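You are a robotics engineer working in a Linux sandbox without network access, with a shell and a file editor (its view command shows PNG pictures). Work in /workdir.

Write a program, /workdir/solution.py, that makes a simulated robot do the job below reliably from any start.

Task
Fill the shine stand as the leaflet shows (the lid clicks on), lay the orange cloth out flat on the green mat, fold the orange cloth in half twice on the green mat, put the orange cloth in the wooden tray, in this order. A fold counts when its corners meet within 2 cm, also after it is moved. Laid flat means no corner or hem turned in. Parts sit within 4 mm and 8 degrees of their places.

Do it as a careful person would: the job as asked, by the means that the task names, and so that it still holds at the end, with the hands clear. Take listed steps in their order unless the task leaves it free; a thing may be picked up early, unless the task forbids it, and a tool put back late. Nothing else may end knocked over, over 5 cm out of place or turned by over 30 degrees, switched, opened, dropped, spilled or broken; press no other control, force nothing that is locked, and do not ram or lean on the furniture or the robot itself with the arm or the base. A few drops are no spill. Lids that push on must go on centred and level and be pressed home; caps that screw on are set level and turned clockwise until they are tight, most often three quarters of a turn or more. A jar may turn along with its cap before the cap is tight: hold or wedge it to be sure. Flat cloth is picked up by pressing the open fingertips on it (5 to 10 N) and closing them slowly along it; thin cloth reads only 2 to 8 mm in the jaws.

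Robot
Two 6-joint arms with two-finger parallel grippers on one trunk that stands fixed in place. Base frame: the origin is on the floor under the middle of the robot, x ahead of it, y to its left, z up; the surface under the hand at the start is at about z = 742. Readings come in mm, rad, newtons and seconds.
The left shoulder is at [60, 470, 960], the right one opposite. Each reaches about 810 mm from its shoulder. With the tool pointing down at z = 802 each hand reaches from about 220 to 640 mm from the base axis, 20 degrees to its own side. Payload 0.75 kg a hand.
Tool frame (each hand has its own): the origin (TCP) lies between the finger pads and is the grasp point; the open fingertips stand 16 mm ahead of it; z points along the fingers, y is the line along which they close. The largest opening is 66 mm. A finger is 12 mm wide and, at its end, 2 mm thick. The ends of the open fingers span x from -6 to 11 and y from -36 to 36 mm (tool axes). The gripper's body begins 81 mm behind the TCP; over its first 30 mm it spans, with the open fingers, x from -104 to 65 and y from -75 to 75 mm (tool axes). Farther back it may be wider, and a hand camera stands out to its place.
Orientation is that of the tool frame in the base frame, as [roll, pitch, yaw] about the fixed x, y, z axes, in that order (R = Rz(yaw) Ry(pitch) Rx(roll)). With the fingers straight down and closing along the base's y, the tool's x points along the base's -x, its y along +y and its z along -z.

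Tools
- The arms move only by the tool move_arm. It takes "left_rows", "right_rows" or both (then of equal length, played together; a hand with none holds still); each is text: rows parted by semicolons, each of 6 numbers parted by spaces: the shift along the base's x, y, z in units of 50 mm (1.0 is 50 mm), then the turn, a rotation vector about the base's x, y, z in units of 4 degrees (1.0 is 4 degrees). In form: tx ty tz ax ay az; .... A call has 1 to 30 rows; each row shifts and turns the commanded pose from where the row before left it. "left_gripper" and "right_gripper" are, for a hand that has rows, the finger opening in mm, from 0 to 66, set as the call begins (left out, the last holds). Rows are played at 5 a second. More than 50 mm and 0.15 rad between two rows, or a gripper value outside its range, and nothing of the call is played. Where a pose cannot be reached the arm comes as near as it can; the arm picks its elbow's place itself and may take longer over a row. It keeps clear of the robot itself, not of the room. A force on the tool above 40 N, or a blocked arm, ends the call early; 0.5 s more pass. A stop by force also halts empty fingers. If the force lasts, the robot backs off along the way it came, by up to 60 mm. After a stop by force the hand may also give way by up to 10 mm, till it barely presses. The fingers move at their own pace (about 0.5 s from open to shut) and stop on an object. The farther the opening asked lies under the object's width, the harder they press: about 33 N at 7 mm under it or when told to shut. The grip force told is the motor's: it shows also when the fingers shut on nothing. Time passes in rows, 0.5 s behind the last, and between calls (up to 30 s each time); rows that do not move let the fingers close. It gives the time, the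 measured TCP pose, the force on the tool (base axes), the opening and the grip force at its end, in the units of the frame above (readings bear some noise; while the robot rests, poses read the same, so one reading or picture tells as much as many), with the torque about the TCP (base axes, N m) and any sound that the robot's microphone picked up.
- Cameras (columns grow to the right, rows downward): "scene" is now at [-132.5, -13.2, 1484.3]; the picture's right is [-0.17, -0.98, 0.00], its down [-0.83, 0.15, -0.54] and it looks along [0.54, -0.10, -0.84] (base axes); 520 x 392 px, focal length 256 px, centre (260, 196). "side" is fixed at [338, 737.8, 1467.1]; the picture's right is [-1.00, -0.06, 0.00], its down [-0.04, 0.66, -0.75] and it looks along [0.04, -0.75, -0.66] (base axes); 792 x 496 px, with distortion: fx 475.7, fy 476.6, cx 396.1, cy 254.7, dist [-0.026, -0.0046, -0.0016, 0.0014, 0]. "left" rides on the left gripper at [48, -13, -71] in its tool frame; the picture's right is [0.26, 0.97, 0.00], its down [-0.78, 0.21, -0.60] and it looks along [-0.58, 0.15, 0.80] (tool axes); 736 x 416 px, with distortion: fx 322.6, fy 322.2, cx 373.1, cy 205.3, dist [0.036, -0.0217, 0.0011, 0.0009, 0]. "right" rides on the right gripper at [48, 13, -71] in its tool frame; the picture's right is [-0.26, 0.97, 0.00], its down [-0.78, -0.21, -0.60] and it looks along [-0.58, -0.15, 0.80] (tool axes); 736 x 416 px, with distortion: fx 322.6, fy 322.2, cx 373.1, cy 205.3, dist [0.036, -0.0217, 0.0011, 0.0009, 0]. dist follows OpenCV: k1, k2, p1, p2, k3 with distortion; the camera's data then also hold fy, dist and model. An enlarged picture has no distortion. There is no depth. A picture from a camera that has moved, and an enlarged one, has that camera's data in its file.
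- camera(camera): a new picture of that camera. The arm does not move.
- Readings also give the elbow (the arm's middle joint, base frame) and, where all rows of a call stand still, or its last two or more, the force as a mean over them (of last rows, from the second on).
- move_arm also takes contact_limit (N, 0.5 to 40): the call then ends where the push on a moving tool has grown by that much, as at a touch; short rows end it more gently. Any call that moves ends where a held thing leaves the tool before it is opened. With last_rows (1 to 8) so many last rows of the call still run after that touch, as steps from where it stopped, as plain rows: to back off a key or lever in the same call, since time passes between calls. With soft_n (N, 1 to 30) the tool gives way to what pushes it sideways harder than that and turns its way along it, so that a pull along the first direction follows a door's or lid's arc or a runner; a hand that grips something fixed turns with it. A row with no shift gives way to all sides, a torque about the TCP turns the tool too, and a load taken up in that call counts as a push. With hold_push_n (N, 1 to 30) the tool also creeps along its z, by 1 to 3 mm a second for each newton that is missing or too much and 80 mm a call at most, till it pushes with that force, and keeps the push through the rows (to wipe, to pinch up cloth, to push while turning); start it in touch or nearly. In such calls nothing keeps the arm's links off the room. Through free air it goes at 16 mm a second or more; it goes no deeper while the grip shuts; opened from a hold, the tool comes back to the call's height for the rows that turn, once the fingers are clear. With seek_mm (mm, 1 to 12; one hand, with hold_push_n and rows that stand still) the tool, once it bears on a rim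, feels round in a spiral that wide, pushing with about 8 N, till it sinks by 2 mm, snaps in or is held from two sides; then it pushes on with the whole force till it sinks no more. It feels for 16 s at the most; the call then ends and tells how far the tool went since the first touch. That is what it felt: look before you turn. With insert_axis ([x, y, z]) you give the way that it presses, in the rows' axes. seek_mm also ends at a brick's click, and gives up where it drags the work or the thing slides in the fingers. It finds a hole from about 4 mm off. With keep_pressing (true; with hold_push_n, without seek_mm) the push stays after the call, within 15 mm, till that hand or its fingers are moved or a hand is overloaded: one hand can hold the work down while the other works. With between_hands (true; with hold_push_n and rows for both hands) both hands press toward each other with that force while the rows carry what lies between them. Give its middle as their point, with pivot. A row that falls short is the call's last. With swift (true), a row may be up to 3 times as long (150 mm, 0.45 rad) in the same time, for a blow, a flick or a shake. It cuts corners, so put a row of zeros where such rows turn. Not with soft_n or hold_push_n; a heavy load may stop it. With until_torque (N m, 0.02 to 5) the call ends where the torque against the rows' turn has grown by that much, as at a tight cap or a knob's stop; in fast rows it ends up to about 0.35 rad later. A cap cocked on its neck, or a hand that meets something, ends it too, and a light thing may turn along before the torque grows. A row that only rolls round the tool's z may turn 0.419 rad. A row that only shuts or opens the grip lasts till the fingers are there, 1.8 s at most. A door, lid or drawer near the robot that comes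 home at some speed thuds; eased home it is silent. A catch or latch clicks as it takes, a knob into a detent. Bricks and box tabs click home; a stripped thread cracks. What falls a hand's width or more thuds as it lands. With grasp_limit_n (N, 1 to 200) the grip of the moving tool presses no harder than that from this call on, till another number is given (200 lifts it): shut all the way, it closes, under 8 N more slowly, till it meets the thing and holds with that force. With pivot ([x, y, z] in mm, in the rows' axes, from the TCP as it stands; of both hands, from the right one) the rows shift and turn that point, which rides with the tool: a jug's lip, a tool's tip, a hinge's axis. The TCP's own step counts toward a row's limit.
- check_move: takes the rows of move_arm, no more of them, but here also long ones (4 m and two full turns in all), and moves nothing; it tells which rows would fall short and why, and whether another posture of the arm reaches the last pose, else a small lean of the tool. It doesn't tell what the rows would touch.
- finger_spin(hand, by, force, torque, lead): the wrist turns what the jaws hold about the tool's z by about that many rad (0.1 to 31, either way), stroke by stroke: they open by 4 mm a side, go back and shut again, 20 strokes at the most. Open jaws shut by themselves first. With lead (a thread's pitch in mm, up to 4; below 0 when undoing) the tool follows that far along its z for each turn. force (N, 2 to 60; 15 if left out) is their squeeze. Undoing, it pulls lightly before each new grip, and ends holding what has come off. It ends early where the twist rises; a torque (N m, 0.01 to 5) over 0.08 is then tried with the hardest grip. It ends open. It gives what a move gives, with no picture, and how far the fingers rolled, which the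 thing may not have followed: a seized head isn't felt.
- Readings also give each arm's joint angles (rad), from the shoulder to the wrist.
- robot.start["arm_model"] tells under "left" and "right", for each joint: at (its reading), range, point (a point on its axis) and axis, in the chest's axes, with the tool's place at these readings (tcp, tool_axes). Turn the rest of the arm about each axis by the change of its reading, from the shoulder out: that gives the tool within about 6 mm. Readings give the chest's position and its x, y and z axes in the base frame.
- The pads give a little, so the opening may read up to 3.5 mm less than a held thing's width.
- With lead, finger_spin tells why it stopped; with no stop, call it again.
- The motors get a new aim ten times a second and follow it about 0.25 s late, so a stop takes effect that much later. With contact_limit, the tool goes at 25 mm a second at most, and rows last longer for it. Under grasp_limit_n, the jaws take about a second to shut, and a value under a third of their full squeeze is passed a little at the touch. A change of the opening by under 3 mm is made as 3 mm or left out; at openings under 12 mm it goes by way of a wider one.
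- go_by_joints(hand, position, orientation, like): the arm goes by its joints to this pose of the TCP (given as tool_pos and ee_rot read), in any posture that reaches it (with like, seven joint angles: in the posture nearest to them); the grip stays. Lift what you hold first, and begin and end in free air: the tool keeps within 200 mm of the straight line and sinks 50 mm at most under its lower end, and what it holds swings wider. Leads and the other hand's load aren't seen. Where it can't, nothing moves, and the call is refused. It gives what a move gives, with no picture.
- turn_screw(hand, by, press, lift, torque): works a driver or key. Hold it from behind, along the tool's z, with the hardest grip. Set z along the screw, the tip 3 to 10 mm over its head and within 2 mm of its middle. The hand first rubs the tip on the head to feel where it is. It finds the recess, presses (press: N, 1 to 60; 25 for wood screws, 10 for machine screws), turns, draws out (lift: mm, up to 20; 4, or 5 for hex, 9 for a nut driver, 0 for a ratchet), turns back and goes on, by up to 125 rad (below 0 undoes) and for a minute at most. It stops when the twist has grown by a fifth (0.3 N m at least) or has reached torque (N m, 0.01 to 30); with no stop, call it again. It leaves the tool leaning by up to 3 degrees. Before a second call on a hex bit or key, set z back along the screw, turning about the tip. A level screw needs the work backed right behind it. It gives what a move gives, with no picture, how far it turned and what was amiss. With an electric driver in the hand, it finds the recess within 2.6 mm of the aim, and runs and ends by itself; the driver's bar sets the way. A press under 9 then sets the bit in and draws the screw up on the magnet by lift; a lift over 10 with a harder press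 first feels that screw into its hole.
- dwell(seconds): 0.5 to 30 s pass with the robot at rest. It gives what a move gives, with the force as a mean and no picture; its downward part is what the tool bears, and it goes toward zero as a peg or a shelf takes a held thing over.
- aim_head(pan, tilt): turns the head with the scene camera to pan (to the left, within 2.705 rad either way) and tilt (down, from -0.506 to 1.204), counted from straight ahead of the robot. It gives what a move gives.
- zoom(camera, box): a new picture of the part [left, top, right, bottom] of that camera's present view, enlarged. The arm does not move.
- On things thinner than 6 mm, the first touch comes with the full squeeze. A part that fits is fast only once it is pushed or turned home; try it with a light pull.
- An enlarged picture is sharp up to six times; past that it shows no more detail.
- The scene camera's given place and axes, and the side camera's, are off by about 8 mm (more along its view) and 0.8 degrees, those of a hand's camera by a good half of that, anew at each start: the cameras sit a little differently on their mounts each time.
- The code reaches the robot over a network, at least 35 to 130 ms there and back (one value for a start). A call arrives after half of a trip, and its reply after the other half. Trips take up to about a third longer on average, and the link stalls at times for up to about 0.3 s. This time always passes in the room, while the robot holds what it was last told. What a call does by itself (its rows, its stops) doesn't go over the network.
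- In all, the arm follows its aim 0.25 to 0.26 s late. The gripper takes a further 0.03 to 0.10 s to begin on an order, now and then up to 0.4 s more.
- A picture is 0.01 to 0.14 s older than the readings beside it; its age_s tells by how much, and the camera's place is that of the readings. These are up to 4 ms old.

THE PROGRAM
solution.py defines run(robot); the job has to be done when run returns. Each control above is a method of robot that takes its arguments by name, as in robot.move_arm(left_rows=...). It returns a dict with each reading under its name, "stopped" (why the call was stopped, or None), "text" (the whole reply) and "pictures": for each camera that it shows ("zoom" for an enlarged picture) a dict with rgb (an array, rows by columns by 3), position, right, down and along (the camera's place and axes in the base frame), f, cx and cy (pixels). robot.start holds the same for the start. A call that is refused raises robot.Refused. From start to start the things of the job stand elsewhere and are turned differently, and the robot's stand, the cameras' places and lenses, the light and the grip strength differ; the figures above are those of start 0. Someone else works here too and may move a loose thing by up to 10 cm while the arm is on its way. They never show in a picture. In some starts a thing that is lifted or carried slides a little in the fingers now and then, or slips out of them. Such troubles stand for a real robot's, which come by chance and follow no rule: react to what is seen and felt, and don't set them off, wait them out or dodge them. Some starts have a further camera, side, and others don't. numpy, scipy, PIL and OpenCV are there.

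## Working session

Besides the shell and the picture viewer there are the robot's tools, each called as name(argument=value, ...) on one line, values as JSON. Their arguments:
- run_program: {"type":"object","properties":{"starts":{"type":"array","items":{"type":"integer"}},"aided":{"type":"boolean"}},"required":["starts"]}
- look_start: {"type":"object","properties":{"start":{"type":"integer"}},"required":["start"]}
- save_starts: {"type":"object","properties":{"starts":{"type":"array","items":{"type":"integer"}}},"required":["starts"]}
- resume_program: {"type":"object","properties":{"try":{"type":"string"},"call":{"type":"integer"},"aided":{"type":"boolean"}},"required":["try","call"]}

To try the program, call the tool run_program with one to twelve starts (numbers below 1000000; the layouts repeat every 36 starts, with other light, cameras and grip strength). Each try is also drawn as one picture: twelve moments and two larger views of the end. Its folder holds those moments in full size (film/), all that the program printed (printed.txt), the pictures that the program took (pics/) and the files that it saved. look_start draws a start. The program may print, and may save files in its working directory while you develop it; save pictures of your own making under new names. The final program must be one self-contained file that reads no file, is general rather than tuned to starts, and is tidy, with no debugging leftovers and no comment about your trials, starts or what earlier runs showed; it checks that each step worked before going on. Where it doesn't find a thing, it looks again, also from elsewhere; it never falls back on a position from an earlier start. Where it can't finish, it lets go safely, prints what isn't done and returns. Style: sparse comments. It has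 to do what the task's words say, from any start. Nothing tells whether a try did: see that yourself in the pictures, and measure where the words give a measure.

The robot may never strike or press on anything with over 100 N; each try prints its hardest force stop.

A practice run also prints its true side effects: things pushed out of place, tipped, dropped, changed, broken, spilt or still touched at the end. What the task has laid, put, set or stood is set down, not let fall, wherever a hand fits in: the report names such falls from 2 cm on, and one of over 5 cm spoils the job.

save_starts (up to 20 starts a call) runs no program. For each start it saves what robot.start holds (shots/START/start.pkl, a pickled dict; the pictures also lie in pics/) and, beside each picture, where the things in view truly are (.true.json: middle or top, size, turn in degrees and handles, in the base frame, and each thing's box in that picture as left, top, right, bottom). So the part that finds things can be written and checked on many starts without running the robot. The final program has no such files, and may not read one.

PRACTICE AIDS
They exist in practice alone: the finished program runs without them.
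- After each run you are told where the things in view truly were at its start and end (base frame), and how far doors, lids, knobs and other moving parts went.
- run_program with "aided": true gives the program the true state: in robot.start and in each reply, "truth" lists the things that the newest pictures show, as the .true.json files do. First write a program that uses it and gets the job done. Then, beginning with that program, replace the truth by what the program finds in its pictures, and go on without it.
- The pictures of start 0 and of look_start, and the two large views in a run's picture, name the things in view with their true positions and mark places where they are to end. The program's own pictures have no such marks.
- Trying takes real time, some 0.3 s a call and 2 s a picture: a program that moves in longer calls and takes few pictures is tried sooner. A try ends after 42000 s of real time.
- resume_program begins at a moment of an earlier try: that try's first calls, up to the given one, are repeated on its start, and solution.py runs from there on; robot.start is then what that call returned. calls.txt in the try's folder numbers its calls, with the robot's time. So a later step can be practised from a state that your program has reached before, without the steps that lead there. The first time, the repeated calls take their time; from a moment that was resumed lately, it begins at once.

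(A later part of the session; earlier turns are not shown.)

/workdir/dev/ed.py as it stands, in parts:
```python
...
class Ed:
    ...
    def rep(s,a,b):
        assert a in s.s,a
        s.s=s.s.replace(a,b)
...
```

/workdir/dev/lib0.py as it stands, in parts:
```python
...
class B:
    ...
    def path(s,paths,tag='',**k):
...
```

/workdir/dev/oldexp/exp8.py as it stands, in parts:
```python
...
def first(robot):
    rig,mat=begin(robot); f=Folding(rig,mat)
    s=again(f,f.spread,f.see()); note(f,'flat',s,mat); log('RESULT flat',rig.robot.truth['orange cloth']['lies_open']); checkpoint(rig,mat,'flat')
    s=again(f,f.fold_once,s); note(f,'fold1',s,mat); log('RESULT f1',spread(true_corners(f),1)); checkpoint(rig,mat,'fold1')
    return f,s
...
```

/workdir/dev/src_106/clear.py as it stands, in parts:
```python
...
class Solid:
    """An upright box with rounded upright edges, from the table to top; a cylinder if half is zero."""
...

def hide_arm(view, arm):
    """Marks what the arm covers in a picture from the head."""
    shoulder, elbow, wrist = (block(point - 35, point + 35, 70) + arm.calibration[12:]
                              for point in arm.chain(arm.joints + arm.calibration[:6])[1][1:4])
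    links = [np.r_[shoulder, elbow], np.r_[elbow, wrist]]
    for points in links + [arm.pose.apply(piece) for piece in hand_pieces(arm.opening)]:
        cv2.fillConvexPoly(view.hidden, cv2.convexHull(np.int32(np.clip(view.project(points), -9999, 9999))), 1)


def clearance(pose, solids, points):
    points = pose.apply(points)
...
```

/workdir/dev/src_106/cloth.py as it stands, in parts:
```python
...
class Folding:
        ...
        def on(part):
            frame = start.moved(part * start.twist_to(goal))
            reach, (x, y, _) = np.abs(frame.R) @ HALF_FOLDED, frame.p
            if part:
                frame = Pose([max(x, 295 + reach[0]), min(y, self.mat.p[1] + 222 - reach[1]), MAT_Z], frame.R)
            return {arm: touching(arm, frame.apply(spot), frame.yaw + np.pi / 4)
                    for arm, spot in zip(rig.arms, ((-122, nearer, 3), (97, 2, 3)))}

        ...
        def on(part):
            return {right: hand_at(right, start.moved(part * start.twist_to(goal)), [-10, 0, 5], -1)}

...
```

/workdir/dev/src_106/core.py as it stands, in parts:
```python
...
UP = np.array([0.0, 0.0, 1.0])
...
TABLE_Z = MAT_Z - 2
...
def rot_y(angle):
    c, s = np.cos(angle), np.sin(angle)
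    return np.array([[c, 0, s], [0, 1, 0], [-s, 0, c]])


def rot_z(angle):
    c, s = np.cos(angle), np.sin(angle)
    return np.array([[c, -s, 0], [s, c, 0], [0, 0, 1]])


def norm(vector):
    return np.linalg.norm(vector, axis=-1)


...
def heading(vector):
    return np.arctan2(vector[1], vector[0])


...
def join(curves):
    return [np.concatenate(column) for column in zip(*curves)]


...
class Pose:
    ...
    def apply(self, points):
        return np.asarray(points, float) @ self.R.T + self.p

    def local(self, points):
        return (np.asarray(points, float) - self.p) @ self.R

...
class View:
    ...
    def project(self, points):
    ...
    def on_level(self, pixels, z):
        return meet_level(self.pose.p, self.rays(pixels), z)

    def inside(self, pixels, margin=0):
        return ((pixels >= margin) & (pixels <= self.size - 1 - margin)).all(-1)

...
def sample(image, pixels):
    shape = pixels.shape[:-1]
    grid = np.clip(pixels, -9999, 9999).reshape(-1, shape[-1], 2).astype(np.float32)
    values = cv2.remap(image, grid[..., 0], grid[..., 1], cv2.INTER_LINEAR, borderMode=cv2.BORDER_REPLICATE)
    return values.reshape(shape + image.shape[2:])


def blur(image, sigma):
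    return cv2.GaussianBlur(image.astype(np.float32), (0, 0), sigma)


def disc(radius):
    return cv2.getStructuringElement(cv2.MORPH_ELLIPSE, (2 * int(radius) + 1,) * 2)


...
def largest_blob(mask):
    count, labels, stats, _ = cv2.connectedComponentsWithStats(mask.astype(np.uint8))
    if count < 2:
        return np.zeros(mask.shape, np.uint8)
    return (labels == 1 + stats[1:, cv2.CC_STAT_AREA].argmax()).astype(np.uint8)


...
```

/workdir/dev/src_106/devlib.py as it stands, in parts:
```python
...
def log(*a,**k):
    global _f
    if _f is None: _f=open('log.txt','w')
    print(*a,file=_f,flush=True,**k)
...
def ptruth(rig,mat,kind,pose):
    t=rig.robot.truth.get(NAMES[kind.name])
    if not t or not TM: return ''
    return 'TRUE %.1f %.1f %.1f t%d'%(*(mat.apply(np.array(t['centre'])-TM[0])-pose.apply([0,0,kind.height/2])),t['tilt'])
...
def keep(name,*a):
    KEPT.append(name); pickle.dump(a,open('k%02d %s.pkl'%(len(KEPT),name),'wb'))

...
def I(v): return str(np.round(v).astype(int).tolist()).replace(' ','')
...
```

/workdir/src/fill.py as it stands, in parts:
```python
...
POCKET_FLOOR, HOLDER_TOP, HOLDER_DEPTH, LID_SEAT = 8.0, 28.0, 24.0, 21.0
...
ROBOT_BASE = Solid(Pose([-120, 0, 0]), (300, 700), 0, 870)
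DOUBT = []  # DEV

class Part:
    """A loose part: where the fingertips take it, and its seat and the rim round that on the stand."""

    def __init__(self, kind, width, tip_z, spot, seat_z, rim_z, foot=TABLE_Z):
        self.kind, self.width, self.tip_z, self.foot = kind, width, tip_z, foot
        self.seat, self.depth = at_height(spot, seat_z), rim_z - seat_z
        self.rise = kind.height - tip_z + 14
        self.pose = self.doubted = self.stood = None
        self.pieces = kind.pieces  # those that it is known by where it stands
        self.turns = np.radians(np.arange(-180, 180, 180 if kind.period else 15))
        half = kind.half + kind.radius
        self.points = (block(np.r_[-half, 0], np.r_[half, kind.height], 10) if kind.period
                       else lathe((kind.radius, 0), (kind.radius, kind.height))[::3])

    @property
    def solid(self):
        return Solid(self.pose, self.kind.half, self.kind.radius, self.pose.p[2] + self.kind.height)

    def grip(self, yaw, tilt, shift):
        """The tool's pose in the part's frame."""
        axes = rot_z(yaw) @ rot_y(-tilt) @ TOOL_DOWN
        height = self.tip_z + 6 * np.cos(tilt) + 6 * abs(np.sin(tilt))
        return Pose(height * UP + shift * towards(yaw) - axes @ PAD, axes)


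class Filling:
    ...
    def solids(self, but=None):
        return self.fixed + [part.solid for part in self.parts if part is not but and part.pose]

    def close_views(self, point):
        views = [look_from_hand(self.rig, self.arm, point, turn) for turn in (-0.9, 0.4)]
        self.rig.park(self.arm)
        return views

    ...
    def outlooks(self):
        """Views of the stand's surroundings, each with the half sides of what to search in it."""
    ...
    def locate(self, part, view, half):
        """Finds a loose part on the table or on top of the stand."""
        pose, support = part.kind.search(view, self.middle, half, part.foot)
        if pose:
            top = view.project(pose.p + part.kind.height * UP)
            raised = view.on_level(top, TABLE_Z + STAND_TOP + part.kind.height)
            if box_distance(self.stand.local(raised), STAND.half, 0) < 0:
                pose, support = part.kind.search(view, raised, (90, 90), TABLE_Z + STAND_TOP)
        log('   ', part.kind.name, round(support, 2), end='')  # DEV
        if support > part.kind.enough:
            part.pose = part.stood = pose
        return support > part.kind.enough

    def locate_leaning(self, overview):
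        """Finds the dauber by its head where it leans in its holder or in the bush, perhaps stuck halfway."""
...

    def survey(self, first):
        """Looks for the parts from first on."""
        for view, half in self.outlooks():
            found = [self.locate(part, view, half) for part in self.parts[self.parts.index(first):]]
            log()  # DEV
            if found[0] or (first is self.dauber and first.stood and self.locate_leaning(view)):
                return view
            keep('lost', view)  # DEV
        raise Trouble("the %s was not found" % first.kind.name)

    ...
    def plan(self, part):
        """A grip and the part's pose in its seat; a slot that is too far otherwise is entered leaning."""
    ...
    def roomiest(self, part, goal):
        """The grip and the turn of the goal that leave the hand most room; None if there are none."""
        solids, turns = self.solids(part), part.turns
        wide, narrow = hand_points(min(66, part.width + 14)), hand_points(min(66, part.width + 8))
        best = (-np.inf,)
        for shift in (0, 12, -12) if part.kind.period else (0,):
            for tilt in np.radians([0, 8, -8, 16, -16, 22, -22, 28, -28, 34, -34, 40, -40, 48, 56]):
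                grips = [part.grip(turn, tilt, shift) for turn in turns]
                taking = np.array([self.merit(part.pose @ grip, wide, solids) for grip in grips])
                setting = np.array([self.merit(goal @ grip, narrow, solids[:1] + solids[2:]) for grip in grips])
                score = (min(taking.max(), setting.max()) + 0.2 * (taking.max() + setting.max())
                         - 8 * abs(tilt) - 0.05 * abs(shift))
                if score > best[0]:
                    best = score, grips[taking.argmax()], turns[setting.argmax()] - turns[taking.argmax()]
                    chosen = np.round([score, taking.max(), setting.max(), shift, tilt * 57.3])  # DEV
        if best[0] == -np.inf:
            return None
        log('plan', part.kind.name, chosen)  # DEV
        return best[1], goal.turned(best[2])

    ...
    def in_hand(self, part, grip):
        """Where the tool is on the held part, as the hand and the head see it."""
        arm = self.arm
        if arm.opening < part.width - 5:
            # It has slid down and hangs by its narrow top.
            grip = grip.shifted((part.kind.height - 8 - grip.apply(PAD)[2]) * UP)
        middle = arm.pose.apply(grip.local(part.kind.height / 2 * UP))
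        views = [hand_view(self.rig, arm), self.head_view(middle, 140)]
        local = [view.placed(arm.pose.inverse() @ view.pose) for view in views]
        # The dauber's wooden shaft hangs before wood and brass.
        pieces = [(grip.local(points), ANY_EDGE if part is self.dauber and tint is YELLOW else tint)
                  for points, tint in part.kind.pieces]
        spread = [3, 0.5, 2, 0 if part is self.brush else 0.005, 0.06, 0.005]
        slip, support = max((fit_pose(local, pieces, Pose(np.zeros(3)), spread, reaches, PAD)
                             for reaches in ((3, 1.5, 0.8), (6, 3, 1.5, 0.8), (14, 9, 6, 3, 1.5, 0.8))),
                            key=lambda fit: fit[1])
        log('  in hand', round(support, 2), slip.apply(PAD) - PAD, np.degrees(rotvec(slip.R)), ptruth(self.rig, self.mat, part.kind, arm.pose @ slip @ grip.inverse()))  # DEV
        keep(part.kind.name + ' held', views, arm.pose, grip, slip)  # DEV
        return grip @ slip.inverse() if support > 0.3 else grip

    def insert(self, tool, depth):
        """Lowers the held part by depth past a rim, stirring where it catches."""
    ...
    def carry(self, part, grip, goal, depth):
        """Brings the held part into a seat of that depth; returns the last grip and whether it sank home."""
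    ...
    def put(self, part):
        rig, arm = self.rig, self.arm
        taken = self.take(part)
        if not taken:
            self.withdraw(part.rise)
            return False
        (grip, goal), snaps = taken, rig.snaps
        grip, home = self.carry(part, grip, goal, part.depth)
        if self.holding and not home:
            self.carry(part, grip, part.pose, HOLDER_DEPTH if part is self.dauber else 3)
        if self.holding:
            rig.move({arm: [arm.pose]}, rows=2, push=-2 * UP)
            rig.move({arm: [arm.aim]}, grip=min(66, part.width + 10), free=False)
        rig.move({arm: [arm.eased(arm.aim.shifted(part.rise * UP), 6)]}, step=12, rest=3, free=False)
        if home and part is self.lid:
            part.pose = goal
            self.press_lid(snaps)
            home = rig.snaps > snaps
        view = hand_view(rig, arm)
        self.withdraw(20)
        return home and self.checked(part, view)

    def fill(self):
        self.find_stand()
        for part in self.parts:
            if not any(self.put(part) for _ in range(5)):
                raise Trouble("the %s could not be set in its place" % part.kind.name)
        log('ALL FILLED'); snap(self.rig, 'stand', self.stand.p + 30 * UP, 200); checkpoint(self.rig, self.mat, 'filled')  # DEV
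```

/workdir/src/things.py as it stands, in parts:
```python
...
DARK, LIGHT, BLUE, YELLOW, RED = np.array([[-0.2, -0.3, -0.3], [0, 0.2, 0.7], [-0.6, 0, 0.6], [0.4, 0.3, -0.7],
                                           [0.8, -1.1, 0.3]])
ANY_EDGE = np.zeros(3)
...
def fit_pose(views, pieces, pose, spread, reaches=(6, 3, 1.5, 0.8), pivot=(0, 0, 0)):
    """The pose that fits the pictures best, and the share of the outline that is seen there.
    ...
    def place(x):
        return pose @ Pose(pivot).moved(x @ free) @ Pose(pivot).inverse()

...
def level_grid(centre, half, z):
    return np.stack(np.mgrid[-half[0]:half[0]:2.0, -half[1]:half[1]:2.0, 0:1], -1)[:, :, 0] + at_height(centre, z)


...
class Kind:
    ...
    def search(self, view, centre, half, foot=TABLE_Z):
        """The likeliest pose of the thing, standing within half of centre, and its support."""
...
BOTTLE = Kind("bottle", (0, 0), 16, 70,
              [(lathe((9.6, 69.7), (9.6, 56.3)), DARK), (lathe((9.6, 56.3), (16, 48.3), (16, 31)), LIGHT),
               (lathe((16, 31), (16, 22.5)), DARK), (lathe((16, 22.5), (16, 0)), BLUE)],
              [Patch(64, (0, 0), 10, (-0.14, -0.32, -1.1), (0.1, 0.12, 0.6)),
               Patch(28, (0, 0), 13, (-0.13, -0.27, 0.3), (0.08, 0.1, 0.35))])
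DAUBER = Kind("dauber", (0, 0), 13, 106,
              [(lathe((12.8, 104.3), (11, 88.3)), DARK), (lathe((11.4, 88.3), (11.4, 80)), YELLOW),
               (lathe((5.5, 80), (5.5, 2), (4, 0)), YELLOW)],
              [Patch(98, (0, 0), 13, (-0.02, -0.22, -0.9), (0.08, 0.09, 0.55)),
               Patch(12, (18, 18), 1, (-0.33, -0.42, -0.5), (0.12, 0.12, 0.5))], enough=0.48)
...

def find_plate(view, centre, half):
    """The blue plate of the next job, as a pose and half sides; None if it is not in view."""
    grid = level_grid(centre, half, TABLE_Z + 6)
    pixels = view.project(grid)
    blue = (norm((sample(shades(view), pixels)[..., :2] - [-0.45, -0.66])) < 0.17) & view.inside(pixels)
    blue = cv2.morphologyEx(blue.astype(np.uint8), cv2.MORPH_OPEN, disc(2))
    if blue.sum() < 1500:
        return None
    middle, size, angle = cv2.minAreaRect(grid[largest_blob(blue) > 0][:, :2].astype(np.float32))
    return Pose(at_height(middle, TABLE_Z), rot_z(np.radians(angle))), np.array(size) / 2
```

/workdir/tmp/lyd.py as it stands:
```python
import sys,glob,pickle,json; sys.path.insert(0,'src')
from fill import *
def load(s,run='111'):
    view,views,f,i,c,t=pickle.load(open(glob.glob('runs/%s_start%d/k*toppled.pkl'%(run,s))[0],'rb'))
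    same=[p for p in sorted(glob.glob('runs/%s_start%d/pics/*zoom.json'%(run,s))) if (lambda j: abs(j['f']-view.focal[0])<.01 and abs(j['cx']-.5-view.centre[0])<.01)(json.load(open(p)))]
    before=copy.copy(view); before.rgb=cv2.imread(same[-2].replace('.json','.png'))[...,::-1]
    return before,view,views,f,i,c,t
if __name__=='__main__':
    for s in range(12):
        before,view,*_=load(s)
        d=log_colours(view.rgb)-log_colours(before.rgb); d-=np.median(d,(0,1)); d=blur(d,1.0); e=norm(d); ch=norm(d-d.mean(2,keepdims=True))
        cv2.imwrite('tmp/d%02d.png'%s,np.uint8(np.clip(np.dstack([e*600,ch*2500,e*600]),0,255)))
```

View /workdir/tmp/v.png

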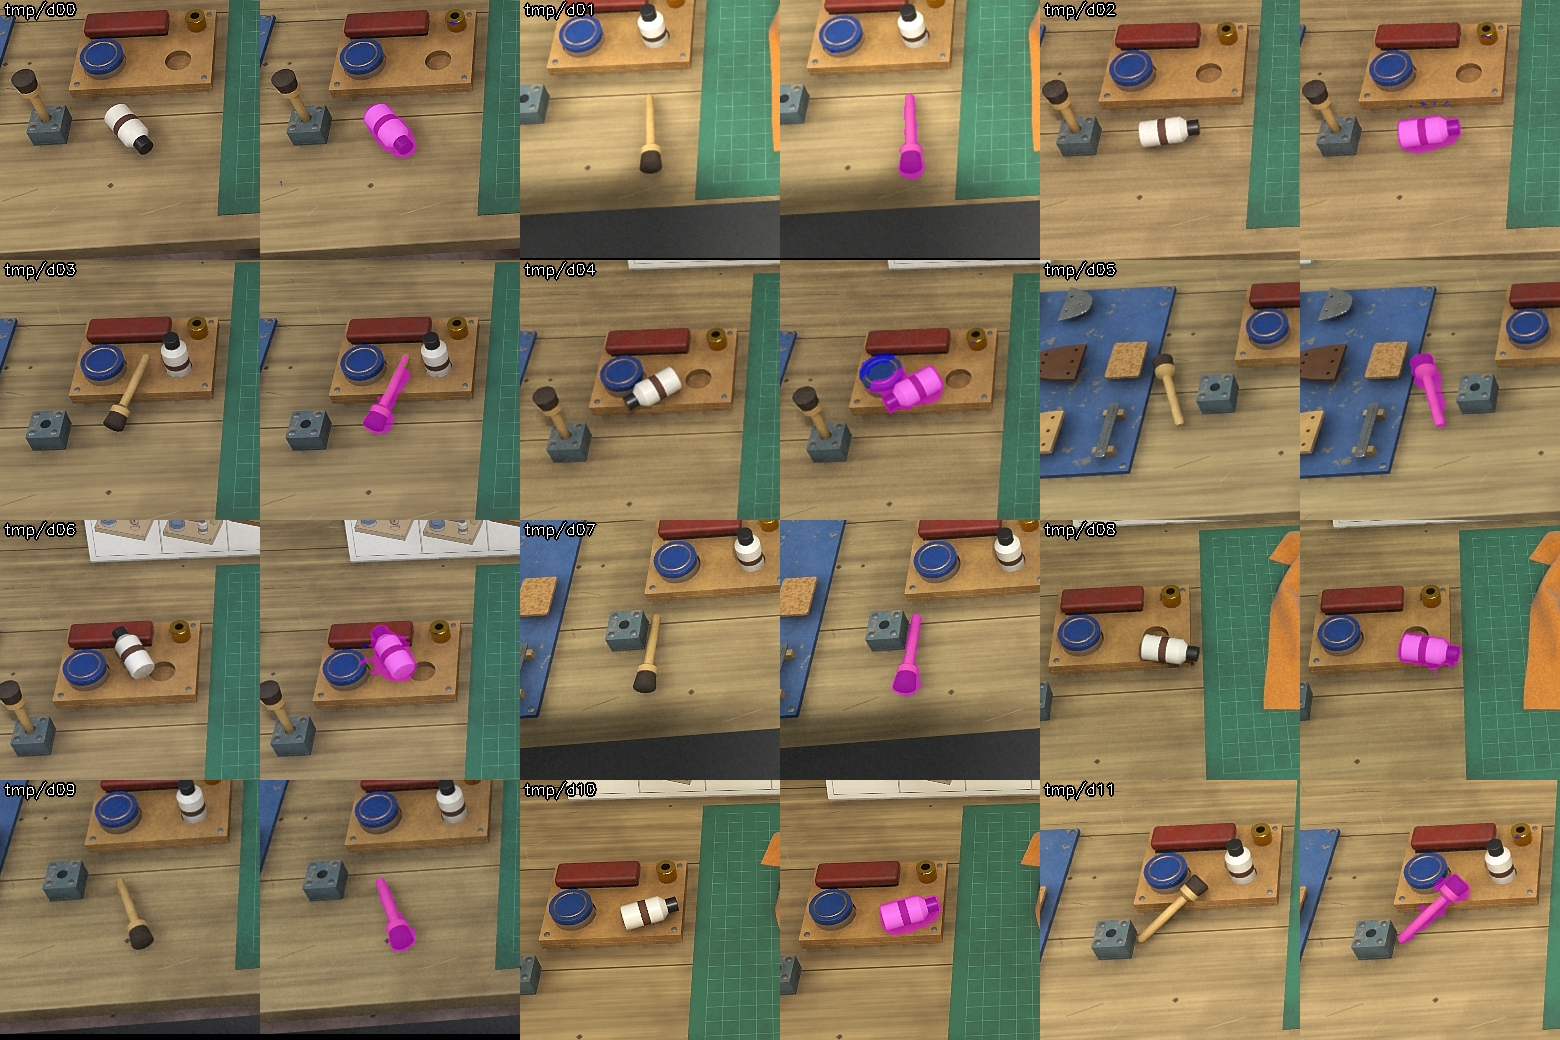

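```bash
cd /workdir && cp dev/src_106/things.py src/things.py && PYTHONPATH=dev python3 - <<'EOF'
from ed import Ed
with Ed('src/clear.py') as e:
    e.rep('''def hide_arm(view, arm):
''','''def hide(view, points):
    cv2.fillConvexPoly(view.hidden, cv2.convexHull(np.int32(np.clip(view.project(points), -9999, 9999))), 1)


def hide_arm(view, arm):
''')
    e.rep('''        cv2.fillConvexPoly(view.hidden, cv2.convexHull(np.int32(np.clip(view.project(points), -9999, 9999))), 1)


def clearance''','''        hide(view, points)


def clearance''')
with Ed('src/things.py') as e:
    e.rep('''def find_plate(''','''def changed_spots(before, after, grid):
    """The points of the largest patch of grid that looks different in two pictures from one place."""
    colours, seen = [], True
    for view in before, after:
        pixels = view.project(grid)
        colours.append(np.log(sample(blur(view.rgb, 1.2), pixels) + 30))
        seen = seen & view.inside(pixels) & (sample(view.hidden, pixels) == 0)
    change = colours[1] - colours[0]
    change -= np.median(change[seen], 0)
    changed = np.uint8(seen & (change.std(2) + 0.05 * norm(change) > 0.037))
    return grid[largest_blob(cv2.morphologyEx(changed, cv2.MORPH_CLOSE, disc(2))) > 0]


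def find_plate(''')
with Ed('src/fill.py') as e:
    e.rep('''DOUBT = []  # DEV''','''TABLE = Solid(Pose([0, 0, 0]), (2000, 2000), 0, TABLE_Z - 4)
DOUBT = []  # DEV''')
    e.rep('''        self.pose = self.doubted = self.stood = None
        self.pieces = kind.pieces  # those that it is known by where it stands
''','''        self.pose = self.doubted = self.stood = self.seen_in = None
        self.pieces = kind.pieces  # those that it is known by where it is now
        # Astray or in the hand, the dauber's wooden shaft shows before wood and brass.
        self.stray_pieces = [(points, ANY_EDGE if kind is DAUBER and tint is YELLOW else tint)
                             for points, tint in kind.pieces]
''')
    e.rep('''    def grip(self, yaw, tilt, shift):''','''    @property
    def fallen(self):
        return self.pose.R[2, 2] < 0.7

    def grip(self, yaw, tilt, shift):''')
    e.rep('''            part.pose = part.stood = pose
''','''            part.pose, part.stood, part.seen_in, part.pieces = pose, pose, view, part.kind.pieces
''')
    e.rep('''    def survey(self, first):
        """Looks for the parts from first on."""
        for view, half in self.outlooks():
            found = [self.locate(part, view, half) for part in self.parts[self.parts.index(first):]]
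            log()  # DEV
            if found[0] or (first is self.dauber and first.stood and self.locate_leaning(view)):
                return view
''','''    def locate_fallen(self, part, overview):
        """Finds a tall part on its side where the picture has changed since it stood."""
        middle, level = part.kind.height / 2 * UP, TABLE_Z + part.kind.radius
        hide(part.seen_in, part.stood.apply(middle + (part.points - middle) * [1.35, 1.35, 1.12]))
        spots = changed_spots(part.seen_in, overview, level_grid(self.middle, (330, 400), level))
        if len(spots) < 150:
            return False
        centre = spots.mean(0)
        axis = np.linalg.svd(spots - centre, full_matrices=False)[2][0]
        along = (spots - centre) @ axis
        pixel = overview.project(centre + axis * (along.min() + along.max()) / 2)
        views = self.close_views(centre) + [overview]
        starts = [Pose(overview.on_level(pixel, level + rise), rot_z(heading(way)) @ rot_y(np.pi / 2)) @ Pose(-middle)
                  for rise in (0, 9, 18) for way in (axis, -axis)]
        pose, support = max((fit_pose(views, part.stray_pieces, start, [5, 5, 5, 0.15, 0.15, 0], (14, 9, 6, 3, 1.5),
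                                      middle) for start in starts), key=lambda fit: fit[1])
        log('  fallen', len(spots), round(support, 2), pose.apply(middle), pose.R[:, 2], ptruth(self.rig, self.mat, part.kind, pose))  # DEV
        keep('fallen', views, part.seen_in, pose)  # DEV
        if support > 0.5:
            part.pose, part.pieces = pose, part.stray_pieces
        return support > 0.5

    def locate_upset(self, part, overview):
        return (part is self.dauber and self.locate_leaning(overview)
                or part in (self.bottle, self.dauber) and self.locate_fallen(part, overview))

    def survey(self, first):
        """Looks for the parts from first on."""
        for count, (view, half) in enumerate(self.outlooks()):
            found = [self.locate(part, view, half) for part in self.parts[self.parts.index(first):]]
            log()  # DEV
            if found[0] or (count < 2 and first.stood and self.locate_upset(first, view)):
                return view
''')
    e.rep('''        solids, turns = self.solids(part), part.turns
''','''        solids, turns = self.solids(part) + [TABLE] * int(part.fallen), part.turns
        tilts = [40, 48, 56, 64, 72] if part.fallen else [0, 8, -8, 16, -16, 22, -22, 28, -28, 34, -34, 40, -40, 48, 56]
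''')
    e.rep('''np.radians([0, 8, -8, 16, -16, 22, -22, 28, -28, 34, -34, 40, -40, 48, 56]):''','''np.radians(tilts):''')
    e.rep('''        # The dauber's wooden shaft hangs before wood and brass.
        pieces = [(grip.local(points), ANY_EDGE if part is self.dauber and tint is YELLOW else tint)
                  for points, tint in part.kind.pieces]
''','''        pieces = [(grip.local(points), tint) for points, tint in part.stray_pieces]
''')
    e.rep('''            self.carry(part, grip, part.pose, HOLDER_DEPTH if part is self.dauber else 3)''',
          '''            self.carry(part, grip, part.stood if part.fallen else part.pose, HOLDER_DEPTH if part is self.dauber else 3)''')
EOF
cat > tmp/lying3.py <<'EOF'
import sys,glob,pickle,time; sys.path.insert(0,'src'); sys.path.insert(0,'tmp')
import fill
from fill import *
from lyd import load
from multiprocessing import Pool
def one(s):
    before,view,views,f,i,c,t=load(s); part=f.parts[i]; kind=part.kind; out=[]
    fill.log=lambda *a,**k: out.append(' '.join(str(np.round(x,2) if isinstance(x,np.ndarray) else x) for x in a)); fill.keep=lambda *a:0; fill.ptruth=lambda *a:''
    mid=kind.height/2*UP
    def err(p): return '%s a%.0f'%(I(p.apply(mid)-c),np.degrees(np.arccos(np.clip(p.R[2,2],-1,1)))-t['tilt'])
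    before.hidden=before.hidden.copy(); part.seen_in=before; part.stood=part.pose; f.close_views=lambda p: views
    part.stray_pieces=Part(BOTTLE if i==3 else DAUBER,1,1,(0,0),1,1).stray_pieces
    up=[kind.search(view,f.middle,(260,280),z)[1] for z in (part.foot,TABLE_Z+18)]
    ok=f.locate_fallen(part,view)
    out.append(err(part.pose)+' up %.2f %.2f'%tuple(up))
    if ok:
        try: f.plan(part)
        except Trouble as e: out.append(str(e))
    return '%2d %s '%(s,kind.name)+' | '.join(out)
if __name__=='__main__':
    for r in Pool(6).map(one,range(12)): print(r)
EOF
python3 tmp/lying3.py; cat src/devlib.py | sed -n 1,147p
```

```text
 0 bottle   fallen 802 0.9 [391.4 231.2 756. ] [-0.8 -0.6  0. ]  | [-1,-1,0] a-1 up 0.00 0.16 | plan bottle [ 4.  8.  8.  0. 48.] | lean 0
 1 dauber   fallen 513 0.93 [309.5 177.5 749.7] [-1.  -0.1  0.1]  | [-1,1,0] a-1 up 0.00 0.00 | plan dauber [-53. -37.   5.   0.  72.] | lean 0
 2 bottle   fallen 877 0.76 [407.7 216.2 755.4] [ 0.1 -1.  -0. ]  | [0,0,0] a-1 up 0.00 0.19 | plan bottle [ 1.  6.  7.  0. 56.] | lean 0
 3 dauber   fallen 664 0.87 [464.2 230.2 764.2] [-0.9  0.3 -0.2]  | [0,1,0] a0 up 0.00 0.00 | plan dauber [-8.  1.  3.  0. 72.] | lean 0
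 4 bottle   fallen 1194 0.97 [468.3 230.3 773.5] [-0.6  0.8 -0. ]  | [0,0,0] a0 up 0.34 0.29 | plan bottle [-18.  -6.   0.   0.  72.] | lean 0
 5 dauber   fallen 685 0.75 [465.2 341.  751.6] [0.9 0.4 0.1]  | [2,0,2] a0 up 0.00 0.00 | plan dauber [-10.  -0.   2.   0.  72.] | lean 0
 6 bottle   fallen 1138 0.7 [508.4 219.3 781.4] [0.8 0.5 0.3]  | [0,0,0] a-2 up 0.29 0.25 | plan bottle [-6.  2.  5.  0. 64.] | lean 0
 7 dauber   fallen 512 0.87 [318.7 253.9 749.4] [-1.  -0.   0.1]  | [0,1,-1] a-1 up 0.00 0.00 | plan dauber [-47. -31.   4.   0.  72.] | lean 0
 8 bottle   fallen 923 0.82 [462.7  62.9 773.6] [-0.2 -1.  -0. ]  | [0,0,1] a1 up 0.00 0.27 | plan bottle [-4.  6.  3.  0. 64.] | lean 0
 9 dauber   fallen 492 0.89 [355.6 251.  749.4] [-0.9 -0.4  0.1]  | [0,0,-1] a-3 up 0.00 0.00 | plan dauber [-4.  9.  3.  0. 72.] | lean 0
10 bottle   fallen 1035 0.74 [483.  169.9 773.7] [ 0.3 -1.   0. ]  | [1,0,0] a-1 up 0.00 0.18 | plan bottle [-7.  0.  5.  0. 64.] | lean 0
11 dauber   fallen 759 0.9 [435.9 268.2 761.1] [ 0.6 -0.7  0.3]  | [1,0,0] a-0 up 0.00 0.00 | plan dauber [-6.  0.  7.  0. 56.] | lean 0
import os,pickle,time,sys
from core import *
np.set_printoptions(precision=1,suppress=True,linewidth=190)
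class Proxy:
    "records every call, for offline work"
    def __init__(s,robot): s._r=robot; s.start=robot.start; s.Refused=robot.Refused; s.calls=[]; s.truth={t['name']:t for t in robot.start.get('truth',[])}
    def __getattr__(s,n):
        f=getattr(s._r,n)
        def g(**k):
            try: r=f(**k)
            except s.Refused as e: log('REFUSED',len(s.calls),n,e); raise
            s.calls.append((n,k,r))
            if r.get('pictures'): s.truth.update({t['name']:t for t in r.get('truth',[])})
            if r['stopped']: log('STOPPED',len(s.calls),r['stopped'])
            if not r.get('pictures'):
                for l in r['text'].split('\n'):
                    if not l.startswith(('t:','left_','right_','left joints','right joints','chest','head pan','stops so far')) and l.strip() and l!=r['stopped']: log('TEXT',len(s.calls),l[:200])
            return r
        return g
_f=None
def log(*a,**k):
    global _f
    if _f is None: _f=open('log.txt','w')
    print(*a,file=_f,flush=True,**k)
def save_state(rig,name,**extra):
    r=rig.robot; rig.robot=None
    pickle.dump((rig,extra),open(name+'.pkl','wb')); rig.robot=r; log('state',name,'at call',len(r.calls))
def load_state(robot,path):
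    rig,extra=pickle.load(open(path,'rb')); rig.robot=robot; rig.snaps=0; return rig,extra
def cloth_truth(rig,mat,tag=''):
    v=rig.head_view(mat.p-[25,0,0],310); t=rig.robot.truth['orange cloth']; c=np.array(t['own_corners'])
    log(tag,len(rig.robot.calls),'cloth',(c-at_height(mat.p,0)).astype(int).tolist(),t['lies_open'],t['top_z'],'sides',norm(c-np.roll(c,-1,0)))
    return c
def peek(rig,p,r=150):
    if 'side' not in SIDE: return
    v=SIDE['side']; c=v.project(p); h=r*v.scale(p)*np.array([1,.63])
    rig.robot.zoom(camera='side',box=[float(x) for x in np.r_[c-h,c+h]])
SIDE={}
def side_init(rig):
    try: SIDE['side']=View(rig.robot.camera(camera='side')['pictures']['side'])
    except Exception as e: log('no side',e)
S6=[1,1,1,57,57,57]
def st(rig,tag,*arms):
    log(tag,len(rig.robot.calls),*['%s %.1f %.1f %.1f F%d %d %d o%.1f'%(a.side[0],*a.aim.twist_to(a.pose)[:3],*a.force.round(),a.opening) for a in arms or rig.arms])
def begin(robot):
    from calib import find_mat,calibrate_hands
    robot=Proxy(robot); rig=Rig(robot); path='/workdir/cache/%d.pkl'%start_no()
    if os.path.exists(path):
        old,ex=pickle.load(open(path,'rb')); mat,tm=ex['mat'],ex['true_mat']; rig.head=old.head
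        for a,b in zip(rig.arms,old.arms): a.calibration=b.calibration; a.lead=b.lead
        for arm in rig.arms: rig.jump(arm,arm.home)
        rig.take(robot.aim_head(pan=-0.06,tilt=0.88)); rig.take(robot.dwell(seconds=.5))
        from calib import fit_grid
        rig.head=rig.head.placed(fit_grid(rig.head_view(mat.p-[25,0,0],310),mat,(8,4,2))[0].pose)
    else:
        for arm in rig.arms: rig.jump(arm,arm.home)
        mat=find_mat(rig); tm=np.array(robot.truth['green mat']['top'])
        calibrate_hands(rig,mat); rig.park(); save_state(rig,'cal',mat=mat,true_mat=tm)
    from calib import recentre
    mat=recentre(rig,mat); side_init(rig); TM.append(tm)
    return rig,mat
TM=[]
def resume(robot,path):
    rig,ex=load_state(Proxy(robot),'/workdir/runs/'+path+'.pkl'); TM.append(ex['true_mat']); side_init(rig); return rig,ex['mat']
def checkpoint(rig,mat,name): save_state(rig,name,mat=mat,true_mat=TM[0])
def start_no(): return int(os.getcwd().split('start')[-1].split('_')[0])
def ctruth(rig,tag=''):
    t=rig.robot.truth.get('orange cloth')
    if not t or not TM: return
    c=np.array(t['own_corners'])-TM[0]
    log(tag,len(rig.robot.calls),'TRUE',c.astype(int).tolist(),t['lies_open'],t['top_z'],'sides',norm(c-np.roll(c,-1,0)))
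    return c
NAMES={'wax tin':'small wax tin','tin lid':'blue tin lid','bottle':'white lotion bottle','dauber':'dauber','brush':'red shine brush'}
def ptruth(rig,mat,kind,pose):
    t=rig.robot.truth.get(NAMES[kind.name])
    if not t or not TM: return ''
    return 'TRUE %.1f %.1f %.1f t%d'%(*(mat.apply(np.array(t['centre'])-TM[0])-pose.apply([0,0,kind.height/2])),t['tilt'])
KEPT=[]
def keep(name,*a):
    KEPT.append(name); pickle.dump(a,open('k%02d %s.pkl'%(len(KEPT),name),'wb'))

_play=Rig.play
def _checked(self,paths,**k):
    from clear import hand_points,Solid
    from scipy.spatial import cKDTree
    P=hand_points(40); B=Solid(Pose([-120,0,0]),(300,700),0,870); n=len(next(iter(paths.values()))); gap=body=stand=999
    for i in list(range(0,n,2))+[n-1]:
        a,b=[(paths[x][i] if x in paths else x.aim).apply(P) for x in self.arms]
        gap=min(gap,cKDTree(a).query(b[::2],distance_upper_bound=60)[0].min()); body=min(body,B.distance(a).min(),B.distance(b).min())
        if VS or self.obstacles: stand=min(stand,*[S.distance(np.r_[a,b]).min() for S in VS or self.obstacles])
    for a,ps in paths.items():
        q4=min(abs(a.joints_for(p)[4]) for p in ps); sp=max(norm(p.p-p.R[:,2]*HAND-a.shoulder-a.calibration[12:]) for p in ps)
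        if q4<.2 or sp>598: log('TEXT sing',len(self.robot.calls),a.side,'q4 %.2f span %.0f'%(q4,sp),[(f.function,f.lineno) for f in __import__('inspect').stack() if f.function not in('go','carry','move','_checked','settle')][:2])
    if gap<1 or body<0 or stand<20: log('TEXT close',len(self.robot.calls),'gap %.0f body %.0f stand %.0f'%(gap,body,stand))
    return _play(self,paths,**k)
Rig.play=_checked
def spread(c,n):
    if c is None: return ''
    d=c[:,None]-c[None]
    if n==1: d=np.array([c[3]-c[0],c[2]-c[1]])
    return 'xy %.0f 3d %.0f'%(norm(d[...,:2]).max(),norm(d).max())+(' %s'%d.astype(int).tolist() if n==1 else '')
def snap(rig,name,point,radius):
    v=rig.head_view(point,radius); cv2.imwrite('v_%s.png'%name,v.rgb[...,::-1]); return v
def sidesnap(rig,name,p,r):
    if 'side' not in SIDE: return
    v=SIDE['side']; c=v.project(p); h=r*v.scale(p)*np.array([1,.63])
    cv2.imwrite('v_%s.png'%name,rig.robot.zoom(camera='side',box=[float(x) for x in np.r_[c-h,c+h]])['pictures']['zoom']['rgb'][...,::-1])

def true_corners(f): return f.mat.apply(np.array(f.rig.robot.truth['orange cloth']['own_corners'])-TM[0])
def I(v): return str(np.round(v).astype(int).tolist()).replace(' ','')
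def note(f,name,shape,F,pts=()):
    cv2.imwrite('v_%s.png'%name,shape.view.rgb[...,::-1]); c=true_corners(f); keep(name,shape.view,f.mat,F,c)
    log('NOTE',name,'FL,FR,NR,NL',I(F.local(c)),'seen',I(F.local(pts)[:,:2]) if len(pts) else '')

VS=[]
def virtual_stand(mat):
    from things import BOTTLE_POCKET,BUSH,TIN_POCKET,SLOT
    from clear import Solid,post
    S=mat@Pose([25.5,325,0])
    VS[:]=[Solid(S,(65,90),0,758),post(S.apply([*BOTTLE_POCKET,0]),16,818),post(S.apply([*BUSH,0]),13,854),post(S.apply([*TIN_POCKET,0]),27,782),Solid(S@Pose([*SLOT,0]),(17,55),0,780)]
def again(f,step,s):
    from cloth import Mishap
    for k in range(3):
        try: return step(s)
        except Mishap as e:
            log('TROUBLE',step.__name__,e)
            if 'pinch' not in str(e) and 'moved' not in str(e): raise
            f.rig.move({a:[a.aim.shifted(-UP*15*(a.opening<15))] for a in f.rig.arms},step=10)
            f.rig.move({a:[a.aim.shifted(UP*110)] for a in f.rig.arms},grip=40,step=15); f.rig.park(); s=f.see()
    raise Trouble('gave up')

def away(rig):
    "fewer things in view at the end"
    rig.robot.aim_head(pan=-2.6,tilt=-.4)
    if min(a.opening for a in rig.arms)>15: rig.move({a:[a.tool(a.shoulder+[420,0,330],0,1.5)] for a in rig.arms})
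Arm.cocked=False; Rig.obstacles=[]

def report(f,step,s):
    name=dict(spread='flat0',flatten='flat',fold_once='fold1',fold_again='fold2',stow='tray').get(step,step); c=true_corners(f)
    note(f,name,s,f.place if name=='fold2' else f.mat)
    if 'flat' in name: log('RESULT flat',f.rig.robot.truth['orange cloth']['lies_open'],I(norm(c-np.roll(c,-1,0))))
    if name=='fold1': log('RESULT f1',spread(c,1))
    if name=='fold2': log('RESULT f2',spread(c,2),I(f.place.local(c)))
    if name=='pat': log('RESULT pat',spread(c,2))
    if name=='face': log('RESULT face',spread(c,2))
    if name=='tray': log('RESULT stow',spread(c,2),I(f.mat.local(c)))
    else: checkpoint(f.rig,f.mat,name)
```

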